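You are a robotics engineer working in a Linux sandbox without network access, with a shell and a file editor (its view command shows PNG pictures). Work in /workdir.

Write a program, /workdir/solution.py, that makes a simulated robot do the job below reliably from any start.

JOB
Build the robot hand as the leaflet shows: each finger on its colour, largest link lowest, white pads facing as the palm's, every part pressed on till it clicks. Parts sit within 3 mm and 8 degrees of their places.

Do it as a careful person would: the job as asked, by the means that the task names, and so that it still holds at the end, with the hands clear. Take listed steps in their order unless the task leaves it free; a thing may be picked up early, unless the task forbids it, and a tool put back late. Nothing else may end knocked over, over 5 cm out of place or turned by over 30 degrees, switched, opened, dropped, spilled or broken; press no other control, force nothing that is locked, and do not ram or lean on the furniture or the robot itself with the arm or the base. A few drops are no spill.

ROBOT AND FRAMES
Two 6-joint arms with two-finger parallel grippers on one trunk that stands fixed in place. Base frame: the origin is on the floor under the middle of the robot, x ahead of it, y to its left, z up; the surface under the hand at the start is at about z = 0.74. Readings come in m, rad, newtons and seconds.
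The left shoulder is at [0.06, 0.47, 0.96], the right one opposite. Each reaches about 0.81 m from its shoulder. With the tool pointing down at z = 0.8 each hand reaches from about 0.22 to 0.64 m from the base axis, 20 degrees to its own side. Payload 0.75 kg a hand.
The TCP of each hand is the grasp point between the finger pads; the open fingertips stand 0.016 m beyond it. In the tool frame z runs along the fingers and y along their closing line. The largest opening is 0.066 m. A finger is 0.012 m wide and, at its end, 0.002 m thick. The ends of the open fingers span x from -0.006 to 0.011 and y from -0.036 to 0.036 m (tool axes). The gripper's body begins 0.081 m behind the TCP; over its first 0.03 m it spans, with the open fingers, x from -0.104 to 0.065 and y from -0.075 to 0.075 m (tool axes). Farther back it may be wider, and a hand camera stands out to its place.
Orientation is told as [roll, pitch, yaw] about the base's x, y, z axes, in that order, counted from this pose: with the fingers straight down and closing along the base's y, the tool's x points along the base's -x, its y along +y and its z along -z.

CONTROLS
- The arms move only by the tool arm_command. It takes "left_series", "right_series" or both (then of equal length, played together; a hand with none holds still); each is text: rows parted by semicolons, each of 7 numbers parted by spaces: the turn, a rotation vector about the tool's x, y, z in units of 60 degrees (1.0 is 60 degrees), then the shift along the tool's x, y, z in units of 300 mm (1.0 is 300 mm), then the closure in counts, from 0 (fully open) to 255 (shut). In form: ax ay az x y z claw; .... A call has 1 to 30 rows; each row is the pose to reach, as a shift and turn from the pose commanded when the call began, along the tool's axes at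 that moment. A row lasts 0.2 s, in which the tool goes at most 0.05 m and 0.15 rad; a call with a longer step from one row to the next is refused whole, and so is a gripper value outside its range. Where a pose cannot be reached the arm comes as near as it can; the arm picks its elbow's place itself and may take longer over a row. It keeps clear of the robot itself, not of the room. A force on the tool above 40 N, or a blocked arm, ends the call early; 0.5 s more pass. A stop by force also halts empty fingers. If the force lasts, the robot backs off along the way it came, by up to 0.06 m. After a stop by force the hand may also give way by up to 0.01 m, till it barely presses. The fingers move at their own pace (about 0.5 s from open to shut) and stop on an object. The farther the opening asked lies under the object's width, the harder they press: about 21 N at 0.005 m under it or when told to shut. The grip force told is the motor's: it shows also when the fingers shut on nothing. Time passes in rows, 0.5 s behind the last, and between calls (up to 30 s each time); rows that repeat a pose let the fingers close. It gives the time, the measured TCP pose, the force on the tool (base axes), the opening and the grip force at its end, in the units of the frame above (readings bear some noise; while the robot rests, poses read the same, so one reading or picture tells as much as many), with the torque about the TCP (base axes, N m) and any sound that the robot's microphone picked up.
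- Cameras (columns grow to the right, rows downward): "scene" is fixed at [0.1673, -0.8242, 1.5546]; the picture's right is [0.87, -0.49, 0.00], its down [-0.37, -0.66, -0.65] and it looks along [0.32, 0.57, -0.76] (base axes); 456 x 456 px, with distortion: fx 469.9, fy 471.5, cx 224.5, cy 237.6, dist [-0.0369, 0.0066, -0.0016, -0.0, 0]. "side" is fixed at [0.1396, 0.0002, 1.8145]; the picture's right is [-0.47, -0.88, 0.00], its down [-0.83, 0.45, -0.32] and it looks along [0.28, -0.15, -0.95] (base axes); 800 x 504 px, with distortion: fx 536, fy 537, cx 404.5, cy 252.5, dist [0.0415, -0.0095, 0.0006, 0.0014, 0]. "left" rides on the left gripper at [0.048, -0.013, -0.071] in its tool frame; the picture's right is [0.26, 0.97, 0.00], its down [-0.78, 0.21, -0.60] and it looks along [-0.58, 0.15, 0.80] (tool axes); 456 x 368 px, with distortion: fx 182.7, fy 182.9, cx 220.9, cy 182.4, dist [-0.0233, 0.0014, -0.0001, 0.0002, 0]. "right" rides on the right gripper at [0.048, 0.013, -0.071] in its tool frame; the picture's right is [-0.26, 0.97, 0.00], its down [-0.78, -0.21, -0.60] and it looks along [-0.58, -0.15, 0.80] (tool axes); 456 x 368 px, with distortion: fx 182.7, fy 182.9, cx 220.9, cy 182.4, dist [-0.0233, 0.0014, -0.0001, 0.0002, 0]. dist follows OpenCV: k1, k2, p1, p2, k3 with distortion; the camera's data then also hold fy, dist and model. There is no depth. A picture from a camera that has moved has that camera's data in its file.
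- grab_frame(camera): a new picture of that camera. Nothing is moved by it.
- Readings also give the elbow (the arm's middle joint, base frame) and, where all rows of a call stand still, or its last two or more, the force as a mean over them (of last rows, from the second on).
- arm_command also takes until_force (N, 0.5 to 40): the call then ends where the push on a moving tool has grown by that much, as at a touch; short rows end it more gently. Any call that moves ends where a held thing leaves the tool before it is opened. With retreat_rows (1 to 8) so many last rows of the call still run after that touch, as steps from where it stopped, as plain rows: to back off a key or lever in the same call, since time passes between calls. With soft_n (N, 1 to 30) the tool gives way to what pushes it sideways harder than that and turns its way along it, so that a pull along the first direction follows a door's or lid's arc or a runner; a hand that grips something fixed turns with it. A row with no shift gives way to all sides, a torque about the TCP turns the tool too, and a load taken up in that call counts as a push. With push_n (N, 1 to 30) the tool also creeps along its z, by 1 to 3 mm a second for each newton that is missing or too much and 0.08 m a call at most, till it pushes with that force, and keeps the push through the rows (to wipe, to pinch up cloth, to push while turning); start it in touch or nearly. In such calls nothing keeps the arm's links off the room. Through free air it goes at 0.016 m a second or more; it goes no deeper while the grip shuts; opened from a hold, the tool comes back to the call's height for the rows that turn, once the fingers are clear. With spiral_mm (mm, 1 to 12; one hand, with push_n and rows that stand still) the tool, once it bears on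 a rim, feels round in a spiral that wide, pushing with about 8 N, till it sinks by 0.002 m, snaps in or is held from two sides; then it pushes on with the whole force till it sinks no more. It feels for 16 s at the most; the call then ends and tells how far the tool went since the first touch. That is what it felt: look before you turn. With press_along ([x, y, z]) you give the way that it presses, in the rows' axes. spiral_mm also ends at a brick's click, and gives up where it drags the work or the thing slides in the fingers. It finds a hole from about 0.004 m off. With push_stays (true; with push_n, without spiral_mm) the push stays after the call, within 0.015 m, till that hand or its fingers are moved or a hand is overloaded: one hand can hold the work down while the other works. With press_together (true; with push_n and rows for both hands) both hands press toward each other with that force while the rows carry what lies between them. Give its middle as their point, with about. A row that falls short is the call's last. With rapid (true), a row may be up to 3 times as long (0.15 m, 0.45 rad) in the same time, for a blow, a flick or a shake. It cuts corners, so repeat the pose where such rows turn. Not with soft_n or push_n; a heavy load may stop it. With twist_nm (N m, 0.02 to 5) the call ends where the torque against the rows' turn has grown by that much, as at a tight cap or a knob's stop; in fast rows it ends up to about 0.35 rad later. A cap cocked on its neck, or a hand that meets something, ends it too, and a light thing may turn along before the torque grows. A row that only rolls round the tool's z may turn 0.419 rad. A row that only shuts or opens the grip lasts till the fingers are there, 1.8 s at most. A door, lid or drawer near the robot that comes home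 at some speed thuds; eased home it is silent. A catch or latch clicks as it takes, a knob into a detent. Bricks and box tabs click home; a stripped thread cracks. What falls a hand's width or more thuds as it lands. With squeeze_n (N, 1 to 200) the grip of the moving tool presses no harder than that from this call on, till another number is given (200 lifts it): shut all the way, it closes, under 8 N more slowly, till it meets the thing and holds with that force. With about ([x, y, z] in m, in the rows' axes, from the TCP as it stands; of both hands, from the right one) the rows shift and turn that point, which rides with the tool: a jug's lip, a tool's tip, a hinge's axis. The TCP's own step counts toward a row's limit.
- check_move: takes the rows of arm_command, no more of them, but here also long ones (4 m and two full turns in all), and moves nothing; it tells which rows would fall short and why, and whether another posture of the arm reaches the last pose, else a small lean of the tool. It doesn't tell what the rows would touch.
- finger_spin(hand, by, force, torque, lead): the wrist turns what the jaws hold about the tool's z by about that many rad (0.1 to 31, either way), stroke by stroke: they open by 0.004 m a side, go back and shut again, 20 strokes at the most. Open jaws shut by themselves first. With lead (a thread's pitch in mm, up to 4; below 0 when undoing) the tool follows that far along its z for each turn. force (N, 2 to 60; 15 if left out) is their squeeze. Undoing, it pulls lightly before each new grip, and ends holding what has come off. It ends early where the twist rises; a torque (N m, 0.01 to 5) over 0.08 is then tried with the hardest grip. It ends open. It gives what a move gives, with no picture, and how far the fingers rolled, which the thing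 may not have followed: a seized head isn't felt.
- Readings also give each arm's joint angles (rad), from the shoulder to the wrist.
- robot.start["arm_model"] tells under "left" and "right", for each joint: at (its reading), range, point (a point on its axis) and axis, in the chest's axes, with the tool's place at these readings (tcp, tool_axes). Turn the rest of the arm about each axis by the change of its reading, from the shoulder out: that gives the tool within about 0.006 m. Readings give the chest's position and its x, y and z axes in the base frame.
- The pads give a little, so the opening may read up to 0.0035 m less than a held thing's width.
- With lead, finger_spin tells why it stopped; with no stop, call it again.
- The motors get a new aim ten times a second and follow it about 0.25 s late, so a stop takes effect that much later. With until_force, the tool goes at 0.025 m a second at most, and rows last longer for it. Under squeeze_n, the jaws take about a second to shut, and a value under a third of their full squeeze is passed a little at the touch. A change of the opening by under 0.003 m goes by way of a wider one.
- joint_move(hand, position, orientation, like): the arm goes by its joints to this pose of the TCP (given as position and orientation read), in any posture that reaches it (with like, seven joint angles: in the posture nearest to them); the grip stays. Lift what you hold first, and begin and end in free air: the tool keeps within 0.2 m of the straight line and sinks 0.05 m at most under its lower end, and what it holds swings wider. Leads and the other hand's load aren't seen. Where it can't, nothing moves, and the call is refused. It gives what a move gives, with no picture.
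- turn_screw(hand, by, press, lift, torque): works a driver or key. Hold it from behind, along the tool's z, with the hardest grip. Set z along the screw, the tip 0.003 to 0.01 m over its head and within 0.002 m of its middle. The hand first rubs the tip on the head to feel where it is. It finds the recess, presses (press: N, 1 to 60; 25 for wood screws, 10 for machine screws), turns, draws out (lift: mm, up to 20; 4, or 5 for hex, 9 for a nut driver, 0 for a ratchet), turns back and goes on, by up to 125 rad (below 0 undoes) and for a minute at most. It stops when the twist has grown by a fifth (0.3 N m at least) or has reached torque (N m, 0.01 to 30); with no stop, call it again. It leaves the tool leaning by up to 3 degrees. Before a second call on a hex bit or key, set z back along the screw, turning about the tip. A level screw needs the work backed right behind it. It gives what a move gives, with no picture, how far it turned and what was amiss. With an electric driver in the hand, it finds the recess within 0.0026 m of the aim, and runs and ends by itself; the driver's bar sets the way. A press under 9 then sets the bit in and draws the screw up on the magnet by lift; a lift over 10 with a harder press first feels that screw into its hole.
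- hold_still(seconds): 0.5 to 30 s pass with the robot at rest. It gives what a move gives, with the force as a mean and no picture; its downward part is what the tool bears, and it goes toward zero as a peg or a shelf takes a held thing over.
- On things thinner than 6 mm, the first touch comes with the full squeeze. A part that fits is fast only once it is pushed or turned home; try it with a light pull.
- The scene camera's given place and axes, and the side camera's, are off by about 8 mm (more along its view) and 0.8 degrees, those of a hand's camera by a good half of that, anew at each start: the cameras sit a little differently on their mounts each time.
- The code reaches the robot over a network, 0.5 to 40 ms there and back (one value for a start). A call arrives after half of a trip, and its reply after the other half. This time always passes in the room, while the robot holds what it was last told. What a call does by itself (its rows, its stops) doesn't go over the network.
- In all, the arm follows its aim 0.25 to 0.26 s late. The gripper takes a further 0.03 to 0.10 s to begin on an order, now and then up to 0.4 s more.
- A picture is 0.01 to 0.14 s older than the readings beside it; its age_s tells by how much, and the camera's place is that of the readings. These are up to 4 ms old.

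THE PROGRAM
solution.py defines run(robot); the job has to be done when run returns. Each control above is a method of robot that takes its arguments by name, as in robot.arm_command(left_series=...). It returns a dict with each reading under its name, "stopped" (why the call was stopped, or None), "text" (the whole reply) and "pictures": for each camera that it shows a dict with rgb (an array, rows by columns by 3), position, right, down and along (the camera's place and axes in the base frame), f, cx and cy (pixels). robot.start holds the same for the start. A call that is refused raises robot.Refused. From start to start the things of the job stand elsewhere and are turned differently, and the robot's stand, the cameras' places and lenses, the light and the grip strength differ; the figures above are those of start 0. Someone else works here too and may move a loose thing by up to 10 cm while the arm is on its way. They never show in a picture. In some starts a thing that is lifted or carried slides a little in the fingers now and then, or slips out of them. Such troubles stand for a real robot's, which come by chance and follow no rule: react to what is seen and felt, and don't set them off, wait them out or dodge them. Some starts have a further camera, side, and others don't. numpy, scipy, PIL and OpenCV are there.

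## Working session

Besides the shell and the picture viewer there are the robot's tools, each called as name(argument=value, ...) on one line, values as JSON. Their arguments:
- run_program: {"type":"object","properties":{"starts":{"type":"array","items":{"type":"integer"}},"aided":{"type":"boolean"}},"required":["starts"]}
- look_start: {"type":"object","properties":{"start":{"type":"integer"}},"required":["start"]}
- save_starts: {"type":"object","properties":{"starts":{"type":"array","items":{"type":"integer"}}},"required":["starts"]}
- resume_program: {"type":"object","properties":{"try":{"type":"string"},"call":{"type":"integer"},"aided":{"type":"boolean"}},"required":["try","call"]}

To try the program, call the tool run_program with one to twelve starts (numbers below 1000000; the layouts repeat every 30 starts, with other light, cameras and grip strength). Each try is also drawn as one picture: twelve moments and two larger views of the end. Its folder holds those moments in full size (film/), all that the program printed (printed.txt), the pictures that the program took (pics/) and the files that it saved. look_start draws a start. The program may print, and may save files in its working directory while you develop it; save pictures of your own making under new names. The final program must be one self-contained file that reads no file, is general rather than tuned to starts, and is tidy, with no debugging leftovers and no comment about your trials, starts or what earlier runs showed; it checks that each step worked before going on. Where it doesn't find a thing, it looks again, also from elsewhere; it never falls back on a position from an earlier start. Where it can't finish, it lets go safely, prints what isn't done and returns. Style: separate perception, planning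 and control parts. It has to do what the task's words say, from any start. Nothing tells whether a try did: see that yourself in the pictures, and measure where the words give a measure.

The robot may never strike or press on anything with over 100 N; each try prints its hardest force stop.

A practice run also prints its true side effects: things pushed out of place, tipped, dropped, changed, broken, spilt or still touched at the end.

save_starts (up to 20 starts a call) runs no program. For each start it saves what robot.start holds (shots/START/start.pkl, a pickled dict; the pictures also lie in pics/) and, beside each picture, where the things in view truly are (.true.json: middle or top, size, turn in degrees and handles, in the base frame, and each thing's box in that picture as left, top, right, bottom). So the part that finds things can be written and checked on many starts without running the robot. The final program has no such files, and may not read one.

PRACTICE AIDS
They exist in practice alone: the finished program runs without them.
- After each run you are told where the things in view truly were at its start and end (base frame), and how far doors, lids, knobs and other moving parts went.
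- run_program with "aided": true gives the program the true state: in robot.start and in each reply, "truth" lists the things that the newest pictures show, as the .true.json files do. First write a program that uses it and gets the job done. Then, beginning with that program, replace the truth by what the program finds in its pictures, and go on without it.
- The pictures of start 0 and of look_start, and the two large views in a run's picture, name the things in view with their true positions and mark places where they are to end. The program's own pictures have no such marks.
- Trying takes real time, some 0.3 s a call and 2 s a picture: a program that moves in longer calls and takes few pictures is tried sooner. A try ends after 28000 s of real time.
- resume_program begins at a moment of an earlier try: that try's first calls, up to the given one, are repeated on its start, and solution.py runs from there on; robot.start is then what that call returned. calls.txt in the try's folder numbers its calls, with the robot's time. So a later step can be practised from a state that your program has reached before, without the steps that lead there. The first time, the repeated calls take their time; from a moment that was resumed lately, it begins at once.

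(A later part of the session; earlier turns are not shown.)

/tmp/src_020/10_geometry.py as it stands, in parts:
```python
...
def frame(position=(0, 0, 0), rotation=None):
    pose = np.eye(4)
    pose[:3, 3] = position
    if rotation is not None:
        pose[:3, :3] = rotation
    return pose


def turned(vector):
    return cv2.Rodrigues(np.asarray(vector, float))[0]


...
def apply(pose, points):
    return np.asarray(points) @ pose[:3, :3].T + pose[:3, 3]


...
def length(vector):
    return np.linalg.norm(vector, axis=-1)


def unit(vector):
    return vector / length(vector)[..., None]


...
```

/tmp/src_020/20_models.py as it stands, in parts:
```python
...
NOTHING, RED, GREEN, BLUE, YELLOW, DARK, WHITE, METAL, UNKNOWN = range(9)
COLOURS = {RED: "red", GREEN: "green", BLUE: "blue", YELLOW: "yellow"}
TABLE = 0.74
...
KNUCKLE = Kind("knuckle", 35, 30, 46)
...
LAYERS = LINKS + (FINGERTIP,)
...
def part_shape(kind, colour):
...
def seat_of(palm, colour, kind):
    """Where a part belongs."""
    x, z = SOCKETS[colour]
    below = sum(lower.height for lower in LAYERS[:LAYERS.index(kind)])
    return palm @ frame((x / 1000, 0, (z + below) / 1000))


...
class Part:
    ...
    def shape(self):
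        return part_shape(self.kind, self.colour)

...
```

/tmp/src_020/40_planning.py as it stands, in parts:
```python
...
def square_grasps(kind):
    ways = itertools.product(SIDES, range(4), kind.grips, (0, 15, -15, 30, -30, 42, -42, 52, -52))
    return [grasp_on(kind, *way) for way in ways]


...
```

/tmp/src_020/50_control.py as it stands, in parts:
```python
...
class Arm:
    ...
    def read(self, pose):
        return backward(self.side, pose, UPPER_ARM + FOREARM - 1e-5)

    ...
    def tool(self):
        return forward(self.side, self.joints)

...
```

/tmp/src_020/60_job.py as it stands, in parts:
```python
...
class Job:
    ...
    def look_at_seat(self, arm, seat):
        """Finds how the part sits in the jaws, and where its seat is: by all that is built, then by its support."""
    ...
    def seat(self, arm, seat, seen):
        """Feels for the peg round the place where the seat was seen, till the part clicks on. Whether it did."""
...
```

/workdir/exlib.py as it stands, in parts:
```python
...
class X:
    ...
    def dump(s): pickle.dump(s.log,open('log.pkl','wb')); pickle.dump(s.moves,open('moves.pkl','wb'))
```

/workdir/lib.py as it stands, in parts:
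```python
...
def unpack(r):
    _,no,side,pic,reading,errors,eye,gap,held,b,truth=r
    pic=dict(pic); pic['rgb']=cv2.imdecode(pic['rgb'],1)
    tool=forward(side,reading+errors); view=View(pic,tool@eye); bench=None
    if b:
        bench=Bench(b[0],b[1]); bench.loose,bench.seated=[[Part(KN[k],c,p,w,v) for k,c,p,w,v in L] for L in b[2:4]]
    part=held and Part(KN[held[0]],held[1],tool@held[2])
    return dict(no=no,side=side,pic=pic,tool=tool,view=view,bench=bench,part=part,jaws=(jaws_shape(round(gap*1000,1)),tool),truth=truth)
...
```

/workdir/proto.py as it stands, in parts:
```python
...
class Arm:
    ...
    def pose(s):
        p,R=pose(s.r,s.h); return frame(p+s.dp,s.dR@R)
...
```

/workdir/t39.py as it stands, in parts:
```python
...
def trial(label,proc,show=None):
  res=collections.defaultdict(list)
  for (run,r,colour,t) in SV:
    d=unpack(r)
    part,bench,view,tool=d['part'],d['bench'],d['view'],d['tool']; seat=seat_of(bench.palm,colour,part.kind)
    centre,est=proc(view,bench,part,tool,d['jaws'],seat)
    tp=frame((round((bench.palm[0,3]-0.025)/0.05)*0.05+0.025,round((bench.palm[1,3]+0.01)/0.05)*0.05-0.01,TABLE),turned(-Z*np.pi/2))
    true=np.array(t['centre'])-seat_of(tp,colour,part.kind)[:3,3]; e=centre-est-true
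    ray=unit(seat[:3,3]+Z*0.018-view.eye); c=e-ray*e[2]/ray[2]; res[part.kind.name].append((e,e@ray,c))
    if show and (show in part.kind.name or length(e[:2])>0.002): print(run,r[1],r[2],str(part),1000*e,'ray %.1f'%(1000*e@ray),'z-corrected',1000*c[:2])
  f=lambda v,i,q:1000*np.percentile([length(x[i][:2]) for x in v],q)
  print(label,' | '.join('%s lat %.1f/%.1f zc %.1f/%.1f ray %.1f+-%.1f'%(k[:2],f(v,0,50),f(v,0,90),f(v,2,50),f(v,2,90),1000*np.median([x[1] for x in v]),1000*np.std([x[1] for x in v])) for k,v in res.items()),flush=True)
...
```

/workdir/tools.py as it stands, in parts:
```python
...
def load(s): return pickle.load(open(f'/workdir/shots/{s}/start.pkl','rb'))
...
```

```bash
cd /workdir && cat t60.py; sed -n 1,60p t59.py | head -50; cat src/30_perception.py | sed -n 1,330p
```

```text
# replays look_at_seat at every seat picture; error of the vector seat -> held part against the truth
from lib import *
import sys,re,lib
np.set_printoptions(precision=1,suppress=True,linewidth=200)
notes={}
def nt(tag,*a): notes[tag]=a
lib.note=nt
allr=collections.defaultdict(list); done=collections.Counter()
def true_palm(b):
    p=b.palm[:3,3]; return frame((round((p[0]-.025)/.05)*.05+.025,round((p[1]+.01)/.05)*.05-.01,TABLE),turned(-Z*np.pi/2))
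for run,r,t,_ in pickle.load(open('hand.pkl','rb')):
    if not any(run.startswith(a) for a in sys.argv[1:]) or t['tilt']>45: continue
    d=unpack(r); p=d['part']; b=d['bench']
    col=min(COLOURS,key=lambda c:length((seat_of(b.palm,c,p.kind)-p.pose)[:2,3])); seat=seat_of(b.palm,col,p.kind)
    if length((seat-p.pose)[:2,3])>0.02 or p.pose[2,3]<seat[2,3]: continue
    done[run,col,p.kind]+=1
    if done[run,col,p.kind]>2: continue
    class A(Arm):
        def __init__(s): pass
        def view(s): return d['view']
    a=A(); a.side=r[2]; a.reading=r[4]; a.errors=r[5]; a.eye=r[6]; a.gap=r[7]; a.part=p; a.held=r[8][2]; a.grasp=square_grasps(p.kind)[0]
    j=Job.__new__(Job); j.bench=b; j.sightings=[]; notes.clear()
    seen=j.look_at_seat(a,seat); seen=seen[0] if isinstance(seen,tuple) else seen
    ts=seat_of(true_palm(b),col,p.kind)[:3,3]
    if p.kind is not KNUCKLE:
        low=LAYERS[LAYERS.index(p.kind)-1]; T=[x for x in r[-1] if x['name']==COLOURS[col]+' '+low.name]
        if T:
            off=np.array(T[0]['centre'])-apply(seat_of(true_palm(b),col,low),part_shape(low,col).centre); off[2]=0
            if length(off)>.0009: ts=ts+off*(ts[2]-.835+.0425*(col==YELLOW))/(T[0]['centre'][2]-.835+.0425*(col==YELLOW))
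    v=1000*((apply(a.tool@a.held,p.shape.centre)-seen[:3,3])-(np.array(t['centre'])-ts))
    ray=unit((a.tool@a.held)[:3,3]-d['view'].eye); h=unit(ray*(1,1,0))
    allr[p.kind.name].append((v@ray*1.0,v@h,v@np.cross(Z,h),v[2]))
    if length(v[:2])>2 or abs(v[2])>3: print(run,r[1],r[2],p,v,'ray',ray,[(k[:3],'%.2f'%x[0],x[1]) for k,x in notes.items()],1000*(a.held-r[8][2])[:3,3])
for k,v in sorted(allr.items()): v=np.array(v); print(k,len(v),'ray,along,across,z mean',v.mean(0),'sd',v.std(0),'lateral pct',np.percentile(length(v[:,1:3]),[50,90,100]))
# replays look_at_seat at the last picture before each click; residual of the tool at the flatten press
from lib import *
import sys,re,lib
np.set_printoptions(precision=1,suppress=True,linewidth=200)
notes={}
def nt(tag,*a): notes[tag]=a
lib.note=nt
allr=collections.defaultdict(list)
for run in sys.argv[1:]:
  for d_ in sorted(glob.glob(f'runs/{run}*')):
    R=records(d_[5:]); last=None; npress=0
    for i,r in enumerate(R):
        if r[0]=='pic': last=r
        if r[0]=='move' and any('snap' in x for x in r[-1]) and last[8]:
            nxt=[x for x in R[i+1:i+4] if x[0]=='move'][0]
            d=unpack(last); p=d['part']; b=d['bench']
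            class A(Arm):
                def __init__(s): pass
                def view(s): return d['view']
            a=A(); a.side=last[2]; a.reading=last[4]; a.errors=last[5]; a.eye=last[6]; a.gap=last[7]; a.part=p; a.held=last[8][2]; a.grasp=square_grasps(p.kind)[0]
            j=Job.__new__(Job); j.bench=b; j.sightings=[]
            seat=min([seat_of(b.palm,c,p.kind) for c in COLOURS],key=lambda s:length((s-p.pose)[:2,3])); notes.clear()
            seen=j.look_at_seat(a,seat); seen=seen[0] if isinstance(seen,tuple) else seen
            v=1000*((forward(a.side,nxt[4]+a.errors)@a.held)[:3,3]-seen[:3,3])
            ray=unit((a.tool@a.held)[:3,3]-d['view'].eye); h=unit(ray*(1,1,0))
            allr[p.kind.name].append((v@h,v@np.cross(Z,h),v[2],v[0],v[1],np.degrees(np.arccos(-ray[2])),100*notes['assembly'][0],100*notes.get('support',[1])[0],length(notes.get('support',[0,np.zeros(3)])[1])))
            if length(v[:2])>2 or length(notes.get('support',[0,np.zeros(3)])[1])>2: print(d_[5:],last[1],p,v,[(k,'%.2f'%x[0],x[1]) for k,x in notes.items()],1000*(a.held-last[8][2])[:3,3])
for k,v in sorted(allr.items()): v=np.array(v); print(k,len(v),'along,across,z,x,y,slope,asm,sup,|sup| mean',v.mean(0),'sd',v.std(0),'max',np.sort(length(v[:,:2]))[-3:])
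# ======================================================================================================================
# Perception
# ======================================================================================================================

CHROMA = np.array([[1, -0.5, -0.5], [-0.5, 1, -0.5], [-0.5, -0.5, 1], [0.5, 0.5, -1]], np.float32)
GAMMA = 1.5


def camera_of(picture):
    axes = np.column_stack([picture["right"], picture["down"], picture["along"]])
    return frame(picture["position"], Rotation.from_matrix(axes).as_matrix())


class View:
    """A white-balanced picture with its camera.

    shares tells how much of each pixel is of each stuff. Edges are sought in the signals, which are about linear in
    the light: signal 0 is the brightness, signals 1 to 4 are the colours.
    """

    def __init__(self, picture, camera):
        self.camera = camera
        self.focal = np.array([picture["f"], picture.get("fy", picture["f"])])
        self.middle = np.array([picture["cx"], picture["cy"]])
        self.distortion = np.array(picture.get("dist", np.zeros(5)), float)
        image = picture["rgb"].astype(np.float32)
        plain = image[::3, ::3].reshape(-1, 3)
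        plain = plain[(plain.min(1) > 45) & (plain.max(1) < 245)]
        image /= np.median(plain / plain.mean(1, keepdims=True), 0) * np.median(plain.mean(1))
        chroma = image @ CHROMA.T
        self.image, self.light, self.size = image, image.mean(2), np.array(image.shape[1::-1])
        self.signals = [image ** GAMMA @ weights for weights in (np.full(3, 1 / 3, np.float32), *CHROMA)]
        strength = np.clip((chroma.max(2) / np.maximum(image.max(2), 0.25) - 0.22) / 0.2, 0, 1)
        self.shares = {colour: strength * (chroma.argmax(2) == colour - 1) for colour in COLOURS}
        self.shares[DARK] = (1 - strength) * np.clip((0.62 - self.light) / 0.25, 0, 1)
        self.shares[WHITE] = 1 - strength - self.shares[DARK]

    @property
    def eye(self):
        return self.camera[:3, 3]

    def project(self, points):
        """Pixels of points in the base frame; points behind or far beside the camera land outside the picture."""
        local = (points - self.eye) @ self.camera[:3, :3]
        depth = np.maximum(local[..., 2], np.maximum(length(local[..., :2]) / 2.2, 1e-9))
        x, y = local[..., 0] / depth, local[..., 1] / depth
        k1, k2, p1, p2, k3 = self.distortion
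        r = x * x + y * y
        gain = 1 + r * (k1 + r * (k2 + r * k3))
        bent = [x * gain + 2 * p1 * x * y + p2 * (r + 2 * x * x), y * gain + p1 * (r + 2 * y * y) + 2 * p2 * x * y]
        return np.stack(bent, -1) * self.focal + self.middle

    def rays(self, pixels):
        matrix = np.array([[self.focal[0], 0, self.middle[0]], [0, self.focal[1], self.middle[1]], [0, 0, 1]])
        flat = cv2.undistortPoints(np.asarray(pixels, float).reshape(-1, 1, 2), matrix, self.distortion).reshape(-1, 2)
        return unit(np.column_stack([flat, np.ones(len(flat))])) @ self.camera[:3, :3].T

    def inside(self, pixels, margin=1):
        return ((pixels >= margin) & (pixels <= self.size - 1 - margin)).all(-1)

    def at_height(self, rays, height):
        return self.eye + rays * ((height - self.eye[2]) / np.minimum(rays[..., 2:], -0.05))

    def open_mask(self, bodies):
        """1 where none of these bodies can hide a part on the table."""
        columns, rows = np.meshgrid(*[np.arange(1.5, n, 4) for n in self.size])
        rays = self.rays(np.dstack([columns, rows]))
        distance, stuff = cast(bodies, self.eye, rays)
        hides = (stuff == UNKNOWN) | (self.eye[2] + rays[:, 2] * np.minimum(distance, 9) > TABLE + 0.02) & (stuff > 0)
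        mask = cv2.resize(1 - hides.reshape(rows.shape).astype(np.float32), None, fx=4, fy=4)
        return (mask[:self.size[1], :self.size[0]] > 0.9).astype(np.float32)


def sample(image, pixels, mode=cv2.INTER_LINEAR):
    """The image at a two-dimensional array of pixels; 0 outside."""
    return cv2.remap(image, pixels.astype(np.float32), None, mode)


# ---- Fitting a model to the edges in a picture -----------------------------------------------------------------------

def outline(view, shape, pose):
    """Points about 2.5 pixels apart on the silhouette and sharp edges of a body, with the edges' directions."""
    front = shape.planes[:, :3] @ apply(inverse(pose), view.eye) + shape.planes[:, 3] > 0
    one, other = front[shape.faces].T
    sharp = shape.planes[shape.faces, :3].prod(1).sum(1) < 0.3
    edges = apply(pose, shape.edges[(one != other) | (one & other & sharp)])
    ends = view.project(edges)
    counts = np.clip(np.round(length(ends[:, 0] - ends[:, 1]) / 2.5), 1, 60).astype(int)
    edge = np.repeat(np.arange(len(edges)), counts)
    share = (np.arange(len(edge)) - np.repeat(np.cumsum(counts) - counts, counts) + 0.5) / counts[edge]
    direction = edges[edge, 1] - edges[edge, 0]
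    return edges[edge, 0] + direction * share[:, None], direction


def expected_steps(stuff):
    """From the stuff met across each edge (six probes): the signal that steps there, the step's sign, and its worth."""
    before, after = stuff[:, 2], stuff[:, 3]
    signal, sign, worth = np.zeros(len(stuff), int), np.zeros(len(stuff)), np.zeros(len(stuff))
    coloured = [(side >= RED) & (side <= YELLOW) for side in (before, after)]
    is_before, is_after = stuff == before[:, None], stuff == after[:, None]
    even_before, even_after = is_before[:, :3].all(1), is_after[:, 3:].all(1)
    grey = even_before & even_after & ~coloured[0] & ~coloured[1] & (before != after)
    worth[grey] = 0.6
    sign[grey] = ((before == DARK) * 1.0 - (after == DARK))[grey]
    fold = is_before.all(1) & coloured[0]
    signal[fold], worth[fold] = before[fold], 0.3
    ends = coloured[0] & even_before & ~is_before[:, 3:].any(1)
    signal[ends], sign[ends], worth[ends] = before[ends], -1, 1
    begins = coloured[1] & even_after & ~is_after[:, :3].any(1)
    signal[begins], sign[begins], worth[begins] = after[begins], 1, 1
    worth[((stuff == METAL) | (stuff == UNKNOWN)).any(1) & ~ends & ~begins] = 0
    return signal, sign, worth


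def edge_slopes(view, lines, normals, signal, sign):
    """How steeply the picture steps, in the way that is expected, at each pixel of the lines across the edges.

    A colour in deep shade gives a faint signal, so a step in brightness adds to it where the colour's share ends.
    """
    def slopes(image, its):
        along = normals[its, None, ::-1] * (-1, 1)
        profile = sum(sample(image, lines[its] + along * beside, cv2.INTER_CUBIC) for beside in (-0.8, 0, 0.8)) / 3
        return profile[:, 4:] + profile[:, 3:-1] - profile[:, 1:-3] - profile[:, :-4]

    slope = np.zeros((len(lines), lines.shape[1] - 4))
    for i in np.unique(signal):
        its = signal == i
        step, way = slopes(view.signals[i], its), sign[its, None]
        slope[its] = np.where(way == 0, np.abs(step), step * way)
        if i in COLOURS:
            before, after = (sample(view.shares[i], lines[its, 2:-2] + normals[its, None] * far) for far in (-2, 2))
            slope[its] += 0.3 * np.abs(slopes(view.signals[0], its)) * np.clip(way * (after - before), 0, 1)
    return slope


def match_edges(view, bodies, others, reach):
    """Searches across the bodies' visible edges. Gives points, normals, offsets in pixels, worths and firmness."""
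    points, directions = (np.vstack(part) for part in zip(*[outline(view, *body) for body in bodies]))
    seen = view.inside(view.project(points), 4)
    sight = points[seen] - view.eye
    seen[seen] = cast(bodies + others, view.eye, unit(sight))[0] > length(sight) - 3e-4
    if seen.sum() < 8:
        return None
    points, pixels = points[seen], view.project(points[seen])
    normals = unit(view.project(points + directions[seen] * 1e-3) - pixels + 1e-15)[:, ::-1] * (-1, 1)
    probes = pixels[:, None] + normals[:, None] * np.array([-2.4, -1.4, -0.3, 0.3, 1.4, 2.4])[:, None]
    signal, sign, worth = expected_steps(cast(bodies + others, view.eye, view.rays(probes))[1].reshape(-1, 6))
    steps = np.arange(-reach - 1.5, reach + 1.51, 0.5)
    slope = edge_slopes(view, pixels[:, None] + normals[:, None] * steps[:, None], normals, signal, sign)
    left, mid, right, steps = slope[:, :-2], slope[:, 1:-1], slope[:, 2:], steps[3:-3]
    peaks = mid * (mid >= left) * (mid > right)
    best = np.arange(len(points)), (peaks * np.exp(-0.5 * (steps / reach) ** 2)).argmax(1)
    bend = np.minimum(left[best] - 2 * mid[best] + right[best], -1e-9)
    offsets = steps[best[1]] + 0.25 * np.clip((left[best] - right[best]) / bend, -1, 1)
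    return points, normals, offsets, worth, np.clip((peaks[best] - 0.03) / 0.1, 0, 1)


def fit(view, bodies, others, shift, turn, reach, axes=np.eye(3), pivot=None):
    """Moves the bodies as one till their edges meet the picture's; the other bodies only hide them.

    shift and turn tell how far off they may be along and about the axes, reach how many pixels that makes.
    Gives the motion, and the share of the visible edges that are met.
    """
    pivot = apply(bodies[0][1], bodies[0][0].centre) if pivot is None else pivot
    both = np.kron(np.eye(2), axes)
    prior = both @ np.diag(np.concatenate([shift * np.ones(3), turn * np.ones(3)]) ** -2.0) @ both.T
    state, motion, share = np.zeros(6), np.eye(4), 0.0
    for reach in [r for r in (16, 12, 9, 6, 4, 3) if r <= reach] + [2, 2]:
        matches = match_edges(view, moved(bodies, motion), others, reach)
        if matches is None:
            return np.eye(4), 0.0
        points, normals, offsets, worth, firmness = matches
        pixels = view.project(points)
        gain = ((view.project(points + 1e-6 * np.eye(3)[:, None]) - pixels) * normals).sum(2).T / 1e-6
        jacobian = np.column_stack([gain, np.cross(points - pivot - state[:3], gain)])
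        step = np.zeros(6)
        for scale in reach / np.array([2, 3, 5, 5]):
            weights = worth * firmness / (1 + ((offsets - jacobian @ step) / scale) ** 2) ** 2 / (2 * scale) ** 2
            step = np.linalg.solve(jacobian.T @ (jacobian * weights[:, None]) + prior,
                                   jacobian.T @ (weights * offsets) - prior @ state)
        state += step
        motion = frame(pivot + state[:3], turned(state[3:])) @ frame(-pivot)
        share = (worth * firmness * (np.abs(offsets - jacobian @ step) < 1)).sum() / max(worth.sum(), 8)
    return motion, share


def best_fit(view, bodies, others, guesses, enough, **spread):
    """Fits from one guess (a motion) after the other till one is good enough. Gives the best."""
    best = np.eye(4), -1.0
    for guess in guesses:
        motion, share = fit(view, moved(bodies, guess), others, **spread)
        if share > best[1] + 0.05:
            best = motion @ guess, share
        if share >= enough:
            break
    return best


def shifts(distance):
    """Guesses for a body that stands where it is believed to, or this far beside."""
    return [frame(distance * way) for way in (0 * Z, X, -X, Y, -Y)]


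def find_eye(picture, side, gap):
    """The hand camera's true pose in the tool frame, from the jaws in its picture, and how well they were met."""
    view = View(picture, nominal_eye(side))
    motion, share = best_fit(view, [(jaws_shape(round(gap * 1000, 1), DARK), np.eye(4))], [], shifts(0.004), 1.0,
                             shift=0.005, turn=0.004, reach=12)
    return inverse(motion) @ view.camera, share


# ---- The palm and the leaflet ----------------------------------------------------------------------------------------

def socket_rows(view):
    """Pixels of four spots that lie like the palm's red, green, blue and yellow patches, the likeliest first."""
    patches = np.array(list(SOCKETS.values())) / 1000
    spots = []
    for colour, height in zip(SOCKETS, patches[:, 1]):
        _, _, sizes, pixels = cv2.connectedComponentsWithStats((view.shares[colour] > 0.5).astype(np.uint8))
        pixels = pixels[1:][sizes[1:, cv2.CC_STAT_AREA] > 25]
        if not len(pixels):
            return []
        spots.append(list(zip(pixels, view.at_height(view.rays(pixels), TABLE + height)[:, :2])))
    rows = []
    for red, green, blue in itertools.product(*spots[:3]):
        span = (blue[1] - red[1]) / (patches[2, 0] - patches[0, 0])
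        bend = length((red[1] + blue[1]) / 2 - green[1])
        if 0.7 < length(span) < 1.4 and bend < 0.012:
            yellow = min(spots[3], key=lambda spot: length(green[1] + span * patches[3, 0] - spot[1]))
            miss = length(green[1] + span * patches[3, 0] - yellow[1])
            if miss < 0.035:
                pose = frame((*green[1], TABLE), turned(Z * heading(span)))
                rows.append((bend + miss / 3, pose, np.array([red[0], green[0], blue[0], yellow[0]])))
    return [row[1:] for row in sorted(rows, key=lambda row: row[0])]


def find_palm(view, jaws):
    """The bare palm's pose as this camera has it, be the camera some degrees off; or None."""
    patches = np.array([(x, 0, z) for x, z in SOCKETS.values()]) / 1000
    best, best_share = None, 0.55
    for guess, pixels in socket_rows(view)[:4]:
        def posed(x):
            return guess @ frame(x[:3], turned(x[3:]))

        def misses(x):
            return np.concatenate([(view.project(apply(posed(x), patches)) - pixels).ravel() / 2, x[3:5] / 0.05])

        pose = posed(least_squares(misses, np.zeros(6)).x)
        motion, share = fit(view, [(palm_shape(), pose)], [jaws], shift=0.015, turn=0.08, reach=9)
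        if share > best_share:
            best, best_share = motion @ pose, share
    return best


def find_assembly(view, assembly, hand, point, distance=0.007):
    """The motion that takes the palm and its parts to where this view has them, and the share of their edges met."""
    return best_fit(view, assembly, hand, shifts(distance), 0.85, shift=distance, turn=2 * distance, reach=9,
                    pivot=point)


def find_leans(view, palm, fingers, hand):
    """For each finger, a list of bodies on the palm: the motion by which it leans, and the share of its edges met."""
    offset, _ = find_assembly(view, sum(fingers, [palm]), hand, fingers[0][0][1][:3, 3])
    nudge, _ = fit(view, moved([palm], offset), hand + moved(sum(fingers, []), offset), shift=0.002, turn=0.008, reach=3)
    offset, leans = nudge @ offset, []
    for finger in fingers:
        others = moved(sum([other for other in fingers if other is not finger], [palm]), offset)
        lean, share = fit(view, moved(finger, offset), hand + others, shift=0.0005, turn=(0.04, 0.04, 0.005), reach=6,
                          pivot=apply(offset, finger[0][1][:3, 3]))
        leans.append((inverse(offset) @ lean @ offset, share))
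    return leans


def joint_shift(point, looks):
    """The level shift of a point that best meets some looks: (eye, motion, share). Each is sure across its sight."""
    weights, total = 0.02 * np.eye(2), np.zeros(2)
    for eye, motion, share in looks:
        along = unit(point - eye)[:2]
        weight = share ** 2 * (np.eye(2) - np.outer(along, along) / max(along @ along, 0.3) * 0.9)
        weights, total = weights + weight, total + weight @ (apply(motion, point) - point)[:2]
    return np.append(np.linalg.solve(weights, total), 0)


def find_leaflet(views, palm):
    """The leaflet's pose, by its white rim against the table, from (view, open mask) pairs; or None."""
    half, up = LEAFLET_WIDTH / 2, np.array([np.sin(LEAFLET_LEAN), 0, np.cos(LEAFLET_LEAN)])
    foot, flank = np.linspace(-half + 0.01, half - 0.01, 16)[:, None] * Y, np.linspace(0.01, 0.15, 6)[:, None] * up
    rim = np.vstack([foot, flank + half * Y, flank - half * Y])
    inward = np.vstack([np.tile(up, (len(foot), 1)), np.tile(-Y, (len(flank), 1)), np.tile(Y, (len(flank), 1))])
    images = [(view, view.light * mask) for view, mask in views]

    def contrast(places, turn, width):
        pairs = np.vstack([rim + inward * width, rim - inward * width]) @ turned(Z * turn).T
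        total = np.zeros(len(places))
        for view, image in images:
            inner, outer = np.split(sample(image, view.project(places[:, None] + pairs)), 2, axis=1)
            step = np.clip((inner - outer) / (outer + 1e-6), -0.1, 0.25)
            total += (step * (outer > 0.6) * (inner > 0.3)).sum(1)
        return total

    place, turn, score = palm[:3, 3] + 0.25 * X, 0.0, 0.0
    for width, xs, ys, turns in ((0.014, 0.18, 0.45, 0.45), (0.007, 0.02, 0.03, 0.06), (0.004, 0.008, 0.012, 0.025)):
        places = np.mgrid[-xs:xs:width, -ys:ys:1.5 * width, 0:1].reshape(3, -1).T + place
        scores = [(contrast(places, a, width), a) for a in turn + np.arange(-turns, turns + 1e-6, width * 4)]
        score, turn = max(scores, key=lambda pair: pair[0].max())
        place = places[score.argmax()]
    return frame(place, turned(Z * turn)) if score.max() > 4 else None


# ---- Loose parts -----------------------------------------------------------------------------------------------------

CELL, TEMPLATE_CELLS, SHIFT_CELLS = 0.002, 19, 7
TURN_STEPS, SLOPE_STEP, RANGE_STEP = 24, 7.5 * DEGREE, 0.35
SIGHT_HEIGHT, SIGHT_RANGE, LYING_ODDS = 0.02, 0.56, 0.92
PAINTS = {RED: (1.03, 0.35, 0.3), GREEN: (0.28, 0.74, 0.35), BLUE: (0.33, 0.57, 1.08), YELLOW: (1.27, 1.03, 0.22)}
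# Paint and grey of each stuff, on a flank and on top; the table's grey is 1.
SHADES = {RED: ((0.53, 0.07), (0.9, 0.12)), DARK: ((0.02, 0.27), (0.04, 0.36)), WHITE: ((0, 0.74), (0.05, 1.0)),
          METAL: ((0.22, 0.45), (0, 1.3))}


def window(eye, point, cells):
    """A square of points round this one, four to a cell, that faces the eye and stands upright in its sight."""
    along = unit(point - eye)
    across = unit(np.cross(along, Z) - 1e-9 * Y)
    steps = (np.arange(4 * cells + 2) - 2 * cells - 0.5) * CELL / 2
    return point + steps[None, :, None] * across + steps[:, None, None] * np.cross(along, across)


def to_cells(image):
    return cv2.resize(image.astype(np.float32), None, fx=0.5, fy=0.5, interpolation=cv2.INTER_AREA)
```

```bash
cd /workdir && sed -n '/^def find_in_hand/,$p' src/30_perception.py; sed -n 1,104p src/20_models.py; cat mkhand.py
```

```text
def find_in_hand(view, jaws, body, others, askew):
    """The pose of the part between the jaws, and the share of its edges that are met.

    A swing about the closing line shows but faintly, so it is believed only if it meets clearly more edges.
    """
    def fitted(guesses, swing):
        return best_fit(view, [body], [jaws] + others, guesses, 0.75, shift=(0.003, 0.0007, 0.003),
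                        turn=(wobble, swing, wobble), reach=6, axes=tool[:3, :3], pivot=apply(tool, PINCH))

    (shape, pose), tool, wobble = body, jaws[1], 0.1 if askew else 0.02
    motion, share = unswung, _ = fitted(slides(tool, pose), 0.03)
    for swing in (0, 0.25, -0.25, 0.5, -0.5):
        if share < 0.9:
            guess = turned_about(apply(unswung @ pose, shape.centre), swing * tool[:3, 1]) @ unswung
            swung, its_share = fitted([fitted([guess], 0.3)[0]], 0.3)
            if its_share > share + (0.1 if motion is unswung else 0.02):
                motion, share = swung, its_share
    return frame(SHRINK * unit(view.eye - apply(pose, shape.centre))) @ motion @ pose, share
# ======================================================================================================================
# Models: what the parts, the palm, the leaflet and the gripper look like
# ======================================================================================================================

NOTHING, RED, GREEN, BLUE, YELLOW, DARK, WHITE, METAL, UNKNOWN = range(9)
COLOURS = {RED: "red", GREEN: "green", BLUE: "blue", YELLOW: "yellow"}
TABLE = 0.74
PEG = 0.011


@dataclass(frozen=True)
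class Kind:
    """A kind of part. Its frame lies in the middle of its foot: z up, the pad on -y, the motor on +y."""
    name: str
    width: float
    depth: float
    height: float
    grips: tuple = (0.58, 0.76)     # at what shares of its height it is held, the better first


KNUCKLE = Kind("knuckle", 35, 30, 46)
LONG_LINK = Kind("long link", 28, 25, 36)
SHORT_LINK = Kind("short link", 24, 22, 25)
FINGERTIP = Kind("fingertip", 24, 24, 30, (0.4, 0.52))
LINKS = (KNUCKLE, LONG_LINK, SHORT_LINK)
LAYERS = LINKS + (FINGERTIP,)

# The palm's frame lies on the table under the green socket, with x along the row and the pad on -y.
SOCKETS = {RED: (-52, 95), GREEN: (0, 95), BLUE: (52, 95), YELLOW: (107.7, 52.5)}

# The ways in which a part can rest on the table: upright first, then on its sides.
RESTS = (np.eye(3), turned(Y * np.pi / 2), turned(-Y * np.pi / 2), turned(X * np.pi / 2), turned(-X * np.pi / 2))

# The table top's corners in the palm's frame.
TABLE_FROM, TABLE_TO = np.array([-0.58, -0.22]), np.array([0.62, 0.5])

LEAFLET_WIDTH, LEAFLET_LENGTH, LEAFLET_LEAN = 0.423, 0.305, 28 * DEGREE


def about(width):
    return -width / 2, width / 2


def peg_corners(foot, is_round=False):
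    """A chamfered peg that stands at this height."""
    cuts = (0, foot - 1), (0, foot + PEG * 1000 - 1.8), (2.1, foot + PEG * 1000)
    if is_round:
        return lathe([(5 - inset, z) for inset, z in cuts], 12)
    return np.vstack([box(about(14 - 2 * inset), about(10 - 2 * inset), [z]) for inset, z in cuts])


@functools.cache
def part_shape(kind, colour):
    if kind is FINGERTIP:
        radius = kind.width / 2
        dome = [(radius * np.cos(a), kind.height - radius + radius * np.sin(a))
                for a in np.radians([0, 22, 45, 66, 84])]
        return Shape([(lathe([(radius, 0)] + dome, 16), WHITE)])
    back, top, hinge = kind.depth / 2, kind.height, 0.32 * kind.depth
    solids = [(box(about(kind.width), about(kind.depth), (0, top)), colour),
              (box(about(kind.width - 11.2), (-back - 2, -back + 1), (6, top - 6)), WHITE),
              (peg_corners(top, kind is SHORT_LINK), METAL)]
    for radius, width, sides, stuff in ((hinge, 0.4, 12, DARK), (hinge * 0.44, 0.6, 6, METAL)):
        disc = lathe([(radius, x) for x in about(kind.width + width)], sides)[:, [2, 0, 1]]
        solids.append((disc + Z * (top - hinge - 3.4) / 1000, stuff))
    if kind is not SHORT_LINK:
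        solids.append((box(about(kind.width - 6.5), (back - 1, back + 7), (11, top - 3)), DARK))
    return Shape(solids)


@functools.cache
def palm_shape():
    solids = [(box(about(144.2), about(39.7), (28.5, 95)), DARK),
              (box((71, 126.4), about(36.1), (32.2, 52.5)), DARK),
              (box(about(100.3), (-22.3, -19), (35.4, 73.4)), WHITE),
              (box(about(146), about(98), (0, 4)), METAL),
              (lathe([(28, 3), (28, 30)], 8), METAL)]
    for colour, (x, z) in SOCKETS.items():
        front = -18.05 if colour == YELLOW else -19.85
        solids += [(box((x - 14.2, x + 14.2), about(28.4), (z - 1, z + 0.2)), colour),
                   (box((x - 13.2, x + 13.2), (front - 0.2, front + 1), (z - 15.5, z - 5.7)), colour),
                   (peg_corners(z) + X * x / 1000, METAL)]
    return Shape(solids)


@functools.cache
def leaflet_shape():
    """The leaning board with the room under it. Its frame lies in the middle of its foot, with x to its back."""
    back, top = LEAFLET_LENGTH * np.sin(LEAFLET_LEAN), LEAFLET_LENGTH * np.cos(LEAFLET_LEAN)
    corners = [(x, y, z) for y in about(LEAFLET_WIDTH) for x, z in ((0, 0), (back, top), (back + 0.03, 0))]
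    return Shape([(np.array(corners), UNKNOWN)])


PINCH = np.array([0.003, 0, 0.0145])    # where the jaws touch what they hold, in the tool frame


def jaw_solids(gap, stuff):
    """Each jaw is a wedge on a block, drawn as cuts: z, range of x, inner and outer distance from the gap."""
    wedge = ((16.5, (-1.8, 8), (0, 1.7)), (-30, (-18.5, 17.2), (4.5, 22.1)))
    block = ((-29, (-19, 18), (4, 23)), (-42, (-27, 28), (5, 29)), (-75, (-30, 30), (7, 29)))
    return [(np.array([(x, side * (gap * 500 + y), z) for z, xs, ys in cuts for x in xs for y in ys]) / 1000, made_of)
            for side in (-1, 1) for cuts, made_of in ((wedge, stuff), (block, UNKNOWN))]


# collects in-hand pictures with the truth's tilt
from lib import *
import sys
out=[]
for d in sorted(glob.glob('runs/01[1-9]*')+glob.glob('runs/0[2-9]*')):
    run=d[5:]
    if not os.path.exists(d+'/data.pkl'): continue
    for r in records(run):
        if r[0]=='pic' and len(r)==11 and r[8] and r[-1] and r[9]:
            tool=forward(r[2],r[4]+r[5]); pose=tool@r[8][2]; c=apply(pose,part_shape(KN[r[8][0]],r[8][1]).centre)
            T=[t for t in r[-1] if r[8][0] in t['name'] and COLOURS.get(r[8][1],'fi') in t['name']]
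            if not T: continue
            t=min(T,key=lambda t:length(np.array(t['centre'])-c))
            if length(np.array(t['centre'])-c)>0.03: continue
            out.append((run,r,t,np.degrees(np.arccos(pose[2,2]))))
pickle.dump(out,open('hand.pkl','wb'))
print(len(out),collections.Counter((o[1][8][0],o[2]['tilt']<=2 and o[3]<2) for o in out))
```

```bash
cd /workdir && sed -i "s#glob.glob('runs/01\[1-9\]\*')+glob.glob('runs/0\[2-9\]\*')#glob.glob('runs/018*')+glob.glob('runs/0[2-9]*')#" mkhand.py && OMP_NUM_THREADS=1 python mkhand.py && cat > t67.py <<'E'
# logged aim (from the next record's held pose is not available) -> replay; first picture of each seating only; splits the error
from lib import *
import sys,re,lib
np.set_printoptions(precision=1,suppress=True,linewidth=200)
notes={}
def nt(tag,*a): notes[tag]=a
lib.note=nt
done=collections.Counter(); rows=[]
def true_palm(b):
    p=b.palm[:3,3]; return frame((round((p[0]-.025)/.05)*.05+.025,round((p[1]+.01)/.05)*.05-.01,TABLE),turned(-Z*np.pi/2))
for run,r,t,_ in pickle.load(open('hand.pkl','rb')):
    if not run.startswith('020') or t['tilt']>20 or r[8][0] not in sys.argv[1]: continue
    d=unpack(r); p=d['part']; b=d['bench']
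    col=min(COLOURS,key=lambda c:length((seat_of(b.palm,c,p.kind)-p.pose)[:2,3])); seat=seat_of(b.palm,col,p.kind)
    if length((seat-p.pose)[:2,3])>0.02 or p.pose[2,3]<seat[2,3]: continue
    done[run,col,p.kind]+=1
    if done[run,col,p.kind]>1: continue
    class A(Arm):
        def __init__(s): pass
        def view(s): return d['view']
    a=A(); a.side=r[2]; a.reading=r[4]; a.errors=r[5]; a.eye=r[6]; a.gap=r[7]; a.part=p; a.held=r[8][2]; a.grasp=square_grasps(p.kind)[0]
    j=Job.__new__(Job); j.bench=b; j.sightings=[]; notes.clear()
    seen=j.look_at_seat(a,seat)
    ts=seat_of(true_palm(b),col,p.kind)[:3,3]
    low=LAYERS[LAYERS.index(p.kind)-1]; T=[x for x in r[-1] if x['name']==COLOURS[col]+' '+low.name]
    if T:
        off=np.array(T[0]['centre'])-apply(seat_of(true_palm(b),col,low),part_shape(low,col).centre); off[2]=0
        if length(off)>.0009: ts=ts+off*(ts[2]-.835+.0425*(col==YELLOW))/(T[0]['centre'][2]-.835+.0425*(col==YELLOW))
    v=1000*((apply(a.tool@a.held,p.shape.centre)-seen[:3,3])-(np.array(t['centre'])-ts))
    ray=unit((a.tool@a.held)[:3,3]-d['view'].eye); h=unit(ray*(1,1,0)); R=a.tool[:3,:3]
    tilt=np.degrees(np.arcsin(R[2,0]))
    print(run[4:],r[1],r[2][0],COLOURS[col][0],'tilt %3.0f'%tilt,'err',v,'tool',v@R,'ray %.1f'%(v@ray),'slope %.0f'%np.degrees(np.arccos(-ray[2])),'truetilt',t['tilt'],'dheld',1000*(a.held-r[8][2])[:3,3],[(k[:3],'%.2f'%x[0],x[1]) for k,x in notes.items() if k!='assembly'])
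E
OMP_NUM_THREADS=1 python t67.py fingertip | sort -k6 -n | cut -c1-200
```

```text
426 Counter({('short link', np.True_): 117, ('fingertip', np.True_): 93, ('knuckle', np.True_): 90, ('long link', np.True_): 69, ('fingertip', False): 42, ('short link', False): 13, ('knuckle', False): 2})
start13 71 l g tilt -52 err [-2.3  1.6  1. ] tool [ 0.7 -1.2 -2.6] ray -2.8 slope 74 truetilt 1 dheld [-0.3  0.2 -1.8] [('sup', '0.84', array([ 0.5, -1.8, -1. ]))]
start21 66 l g tilt -43 err [-0.4  0.2  1. ] tool [-0.4 -0.3 -1. ] ray -0.8 slope 65 truetilt 1 dheld [-1.2  0.3 -1.2] [('sup', '0.79', array([ 0.2, -0.7, -1. ]))]
start13 74 l r tilt -42 err [-1.6  1.2  2. ] tool [-0.  -0.9 -2.7] ray -2.6 slope 64 truetilt 0 dheld [-1.8  0.1 -1.5] [('sup', '0.93', array([ 0.3, -0.4, -0.8]))]
start17 75 l g tilt -42 err [-0.4  0.8  1.8] tool [-0.5  0.1 -1.9] ray -1.6 slope 60 truetilt 1 dheld [ 0.   0.5 -1.5] [('sup', '0.90', array([ 0.7, -0.7, -0.8]))]
start21 63 r b tilt -42 err [-1.1 -0.7 -0.1] tool [ 0.9 -0.7 -0.6] ray -0.8 slope 62 truetilt 0 dheld [-0.3  0.3 -1.4] [('sup', '0.92', array([ 0.8, -0.3,  0. ]))]
start25 72 l b tilt -42 err [-1.6  1.5  1.4] tool [ 0.6 -0.5 -2.5] ray -2.6 slope 63 truetilt 0 dheld [-0.8 -0.2 -0.6] [('sup', '0.81', array([-0.1, -0.4, -0.3]))]
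start5 63 l g tilt -42 err [-1.5  1.3  2.1] tool [-0.  -0.7 -2.9] ray -2.7 slope 63 truetilt 1 dheld [ 0.5 -0.  -1.2] [('sup', '0.89', array([ 0.2, -0.7, -0.7]))]
start7 61 r g tilt -42 err [-1.4  1.5  1.9] tool [ 0.2  0.6 -2.7] ray -2.7 slope 59 truetilt 0 dheld [ 0.2  0.1 -1.7] [('sup', '0.89', array([ 0. , -0.2, -0.9]))]
start7 63 l r tilt -42 err [-1.2  0.8  1.2] tool [ 0.2 -0.7 -1.8] ray -1.8 slope 61 truetilt 1 dheld [ 0.5  0.3 -2.7] [('sup', '0.93', array([ 0.3, -0.5, -1. ]))]
start17 78 l r tilt -31 err [-0.9 -0.   0.6] tool [ 0.  -0.8 -0.8] ray -0.8 slope 48 truetilt 1 dheld [-1.2  0.5 -3. ] [('sup', '0.89', array([ 0.1,  0.1, -0.6]))]
start29 74 l r tilt -31 err [-1.1  1.1  1.4] tool [ 0.5 -0.5 -2. ] ray -2.1 slope 52 truetilt 1 dheld [-2.9  0.2  0.1] [('sup', '0.89', array([ 0.1, -0.2, -0.4]))]
start3 77 l r tilt -31 err [-0.3  0.3  1.4] tool [-0.4 -0.1 -1.4] ray -1.1 slope 54 truetilt 0 dheld [ 0.6  0.  -2.9] [('sup', '0.87', array([ 0.2, -0.4, -0.5]))]
start21 71 r r tilt -30 err [ 0.3  0.  -0.2] tool [-0.1 -0.3  0.2] ray 0.3 slope 52 truetilt 0 dheld [-0.5  0.1 -0.9] [('sup', '0.83', array([-0.2,  0.9, -0.7]))]
start25 79 l g tilt -30 err [-0.8  0.9  1.2] tool [ 0.4 -0.3 -1.7] ray -1.7 slope 49 truetilt 0 dheld [ 1.3  0.3 -2.2] [('sup', '0.80', array([-0.1, -0.6, -0.6]))]
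start29 69 l g tilt -30 err [-0.3 -0.2  0.8] tool [-0.4 -0.4 -0.7] ray -0.6 slope 50 truetilt 1 dheld [ 1.3  0.1 -1.8] [('sup', '0.92', array([ 0.1, -0.5, -0.7]))]
start3 75 r g tilt -30 err [-0.9 -0.5  1.6] tool [ 0.   0.5 -1.9] ray -1.7 slope 55 truetilt 1 dheld [-0.6 -0.  -1.3] [('sup', '0.84', array([-0.5, -0.2, -0.7]))]
start1 57 r b tilt -15 err [-0.5 -0.4  0.1] tool [ 0.6 -0.1 -0.2] ray -0.4 slope 38 truetilt 0 dheld [ 1.8 -0.1 -2.9] [('sup', '0.91', array([ 0.2,  0.1, -0.3]))]
start11 65 r r tilt -15 err [-0.5 -0.2  1.1] tool [ 0.1  0.3 -1.2] ray -1.2 slope 41 truetilt 0 dheld [-2.   0.2 -1.7] [('sup', '0.85', array([-0.1, -0.2, -0.2]))]
start13 69 r b tilt -15 err [-0.3  0.1  0.6] tool [ 0.1  0.3 -0.7] ray -0.6 slope 38 truetilt 1 dheld [-1.5 -0.2 -1.6] [('sup', '0.94', array([ 0.3, -0.1, -0.5]))]
start29 67 r b tilt -15 err [ 0.4 -1.   1. ] tool [ 0.7 -0.4 -1.2] ray -1.3 slope 37 truetilt 1 dheld [-0.4  0.2 -1.4] [('sup', '0.98', array([-0. ,  0.2, -0.5]))]
start3 69 r y tilt -15 err [ 0.8  1.2 -0.2] tool [-1.2  0.7  0.5] ray 0.9 slope 40 truetilt 0 dheld [-0.2 -0.1 -1.7] [('sup', '0.86', array([-0.7, -0.7, -0.4]))]
start5 67 r r tilt -15 err [-0.4 -0.3  1.6] tool [ 0.1  0.2 -1.7] ray -1.5 slope 41 truetilt 0 dheld [-0.1 -0.1 -1.2] [('sup', '0.90', array([-0.1,  0.3, -0.6]))]
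start7 59 r b tilt -15 err [-0.2  0.3  0.7] tool [-0.1  0.4 -0.7] ray -0.6 slope 37 truetilt 0 dheld [-0.9  0.2 -1.3] [('sup', '1.00', array([ 0.8,  0.1, -0.3]))]
start21 60 r y tilt  -2 err [0.1 0.6 0.3] tool [-0.6  0.2 -0.2] ray 0.0 slope 29 truetilt 2 dheld [-0.8  0.3 -1.4] [('sup', '0.92', array([-0.1, -0.1, -0.1]))]
start1 53 r y tilt   0 err [-0.3 -0.1  0.1] tool [ 0.1  0.3 -0.1] ray -0.1 slope 26 truetilt 0 dheld [ 1.1 -0.  -1.6] [('sup', '0.94', array([ 0.1, -0.2,  0. ]))]
start11 57 r y tilt   0 err [-0.1  1.   2.1] tool [-0.9  0.6 -2.1] ray -1.5 slope 29 truetilt 0 dheld [-0.7  0.4 -2.1] [('sup', '0.92', array([-0.2, -0.2, -0.1]))]
start11 59 r b tilt   0 err [-1.1 -0.5  2.4] tool [ 1.2  0.1 -2.4] ray -2.7 slope 28 truetilt 0 dheld [-0.3  0.2 -1.5] [('sup', '0.98', array([ 0.2, -0. , -0. ]))]
start11 61 r g tilt   0 err [ 0.  -0.2  1.6] tool [-0.1 -0.1 -1.6] ray -1.3 slope 28 truetilt 1 dheld [-1.2  0.4 -2.2] [('sup', '0.87', array([ 0.1,  0.1, -0. ]))]
start13 67 r y tilt   0 err [-0.4  0.4  1.6] tool [ 0.5 -0.1 -1.6] ray -1.7 slope 27 truetilt 0 dheld [ 0.7 -0.  -1.7] [('sup', '0.84', array([-0.1,  0. ,  0. ]))]
start17 69 r y tilt  -0 err [-0.4 -0.1  2.6] tool [ 0.3  0.3 -2.6] ray -2.4 slope 29 truetilt 1 dheld [ 0.6 -0.2 -1.9] [('sup', '0.83', array([ 0. , -0.1, -0.2]))]
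start29 65 r y tilt   0 err [0.2 0.2 1.2] tool [-0.2 -0.1 -1.2] ray -1.0 slope 27 truetilt 0 dheld [-1.1  0.2 -0.5] [('sup', '0.80', array([ 0.1, -0.2, -0.2]))]
start5 58 r y tilt  -0 err [0.4 0.2 1.9] tool [-0.1  0.4 -1.9] ray -1.7 slope 29 truetilt 0 dheld [-0.1  0.  -1.2] [('sup', '0.86', array([-0. , -0.7, -0. ]))]
start5 60 r b tilt  -0 err [-0.6 -0.3  0.7] tool [ 0.3 -0.5 -0.7] ray -0.7 slope 29 truetilt 1 dheld [ 0.5  0.  -0.7] [('sup', '0.79', array([-0.3,  0. , -0.1]))]
start7 56 r y tilt  -0 err [-0.5  0.8  1.3] tool [-0.5  0.8 -1.3] ray -1.2 slope 25 truetilt 0 dheld [ 0.   0.2 -1.8] [('sup', '0.86', array([-0.1, -0.2, -0.1]))]
start9 55 r y tilt   0 err [-0.1  0.2  0.6] tool [-0.1  0.1 -0.6] ray -0.5 slope 26 truetilt 1 dheld [ 0.3 -0.2 -2.2] [('sup', '0.90', array([-0. ,  0. , -0.1]))]
start17 71 r b tilt  14 err [-0.2 -0.7 -1.1] tool [ 0.2 -0.5  1.2] ray 1.0 slope 14 truetilt 2 dheld [ 1.1  0.  -2.3] [('sup', '0.88', array([-0.8, -0. , -0. ]))]
start25 70 r y tilt  15 err [0.2 1.4 1.6] tool [ 1.7  0.2 -1.1] ray -1.8 slope 11 truetilt 0 dheld [ 0.8 -0.1 -1.8] [('sup', '0.67', array([ 0.1, -1.1, -0. ]))]
start25 83 l r tilt  15 err [-1.  -0.8  0.1] tool [-0.5  1.1 -0.2] ray 0.1 slope 12 truetilt 0 dheld [-0.2  0.1 -2. ] [('sup', '0.75', array([ 0.8,  0.1, -0. ]))]
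start3 72 r b tilt  15 err [0.4 0.3 0.3] tool [ 0.6  0.2 -0.2] ray -0.4 slope 16 truetilt 1 dheld [-0.3 -0.1 -0.9] [('sup', '0.82', array([-0.4, -0.5, -0. ]))]
start9 58 r b tilt  15 err [ 0.9 -0.1  0.6] tool [ 0.   0.9 -0.6] ray -0.6 slope 14 truetilt 0 dheld [ 1.1 -0.  -3. ] [('sup', '0.56', array([ 0.8, -0.6, -0. ]))]
start1 61 l r tilt  30 err [-0.2 -0.5  0.5] tool [ 0.4  0.5 -0.4] ray -0.5 slope 8 truetilt 1 dheld [ 1.8  0.1 -3.4] [('sup', '0.27', array([0.4, 0.4, 0. ]))]
start1 59 r g tilt  31 err [0.8 0.6 1.9] tool [ 1.4  0.8 -1.3] ray -1.9 slope 7 truetilt 2 dheld [ 0.3  0.2 -2.3] [('sup', '0.00', array([0., 0., 0.]))]
```

```bash
cd /workdir && grep -n "SHRINK" src/*.py | head -3; python - <<'E'
s=open('t67.py').read()
s=s.replace("or r[8][0] not in sys.argv[1]","")
s=s.replace("    low=LAYERS[LAYERS.index(p.kind)-1]; T=[x for x in r[-1] if x['name']==COLOURS[col]+' '+low.name]","    low=LAYERS[LAYERS.index(p.kind)-1]; T=[x for x in r[-1] if x['name']==COLOURS[col]+' '+low.name and p.kind is not KNUCKLE]")
s=s[:s.index("    print(run[4:]")]+'''    sup=notes.get('support',(0,np.zeros(3))); dh=1000*R@(a.held-r[8][2])[:3,3]
    rows.append((p.kind.name,run,r[1],np.degrees(np.arccos(-ray[2])),v,ray,sup[0],sup[1]*(sup[0]>0.6),dh,R))
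pickle.dump(rows,open('t67.pkl','wb'))
'''
open('t68.py','w').write(s)
E
OMP_NUM_THREADS=1 python t68.py; cat > t69.py <<'E'
import pickle,numpy as np
np.set_printoptions(precision=1,suppress=True,linewidth=200)
rows=pickle.load(open('t67.pkl','rb'))
def comp(v,ray):
    a=np.cross([0,0,1],ray); a/=np.linalg.norm(a); return np.array([v@ray,v@a,v@np.cross(ray,a)])
for k in ('knuckle','long link','short link','fingertip'):
  for lo,hi in((0,20),(20,45),(45,90)):
    R=[r for r in rows if r[0]==k and lo<=r[3]<hi]
    if not R: continue
    e=np.array([comp(r[4],r[5]) for r in R]); s=np.array([comp(r[7],r[5]) for r in R]); d=np.array([comp(r[8],r[5]) for r in R])
    print('%-10s'%k,lo,'n%2d'%len(R),'err',e.mean(0),e.std(0),'| w/o support',(e+s).mean(0),(e+s).std(0),'| w/o in-hand',(e-d).mean(0),(e-d).std(0),'| lat',np.percentile([np.hypot(*r[4][:2]) for r in R],[50,90,100]))
E
python t69.py
```

```text
src/30_perception.py:529:SHRINK = 0.0012     # so much farther off than it is does a held part seem, for its rounded edges
src/30_perception.py:559:    return frame(SHRINK * unit(view.eye - apply(pose, shape.centre))) @ motion @ pose, share
knuckle    0 n11 err [-0.4 -0.3  0.4] [0.5 0.6 0.5] | w/o support [-0.4 -0.3  0.4] [0.5 0.6 0.5] | w/o in-hand [0.8 0.  0.5] [0.4 0.7 0.7] | lat [0.8 1.1 1.6]
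knuckle    20 n29 err [-0.3 -0.   0.3] [0.7 0.4 0.5] | w/o support [-0.3 -0.   0.3] [0.7 0.4 0.5] | w/o in-hand [ 1.  -0.1  0.2] [0.8 0.4 0.5] | lat [0.6 1.  1.3]
knuckle    45 n 4 err [-0.2 -0.1  0.4] [1.3 0.4 0.2] | w/o support [-0.2 -0.1  0.4] [1.3 0.4 0.2] | w/o in-hand [ 1.5 -0.1  0.3] [1.4 0.5 0.3] | lat [0.9 1.7 1.8]
long link  0 n13 err [-0.6 -0.3  0. ] [0.9 0.6 0.5] | w/o support [-0.5 -0.4  0.2] [0.9 0.5 0.5] | w/o in-hand [ 0.7 -0.3  0.3] [1.1 0.7 0.6] | lat [0.6 1.3 1.6]
long link  20 n29 err [-0.6  0.   0.3] [0.7 0.4 0.5] | w/o support [-0.3  0.   0.4] [0.7 0.4 0.5] | w/o in-hand [ 0.3 -0.2  0.1] [1.4 0.5 0.8] | lat [0.7 1.2 1.4]
long link  45 n 2 err [-0.4 -0.8  0.2] [0.  0.9 0.5] | w/o support [-0.1 -0.9  0.4] [0.1 0.9 0.5] | w/o in-hand [ 1.1 -0.9 -0.7] [0.7 1.1 0.5] | lat [1.1 1.6 1.7]
short link 0 n14 err [ 0.  -0.2  0.2] [0.9 0.5 0.6] | w/o support [ 0.1 -0.2  0.2] [0.9 0.4 0.5] | w/o in-hand [1. 0. 0.] [1.2 0.5 0.6] | lat [0.8 1.3 1.4]
short link 20 n26 err [ 0.4 -0.1  0.4] [0.7 0.3 0.4] | w/o support [ 0.6 -0.   0.5] [0.6 0.3 0.4] | w/o in-hand [ 1.2 -0.2  0. ] [1.  0.4 0.8] | lat [0.6 1.1 1.6]
short link 45 n 4 err [-0.8  0.1  0.2] [0.5 0.6 0.5] | w/o support [-0.5  0.   0.2] [0.5 0.5 0.6] | w/o in-hand [ 0.3 -0.1 -0.5] [0.7 0.8 1.1] | lat [0.8 1.2 1.3]
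fingertip  0 n 7 err [-0.6 -0.  -0.1] [0.9 0.6 0.6] | w/o support [-0.6  0.  -0.1] [0.9 0.6 0.5] | w/o in-hand [ 1.7 -0.  -0.6] [1.4 0.9 0.4] | lat [0.9 1.3 1.4]
fingertip  20 n19 err [-1.   0.2  0.5] [0.8 0.4 0.5] | w/o support [-0.9  0.1  0.4] [0.8 0.4 0.5] | w/o in-hand [ 0.3  0.1 -0.4] [1.1 0.5 0.7] | lat [0.5 1.1 1.5]
fingertip  45 n16 err [-1.6 -0.3  0.5] [0.9 0.4 0.4] | w/o support [-0.9 -0.4  0.1] [0.9 0.6 0.4] | w/o in-hand [-0.3 -0.5 -0.4] [1.4 0.5 1. ] | lat [1.2 2.1 2.8]
```

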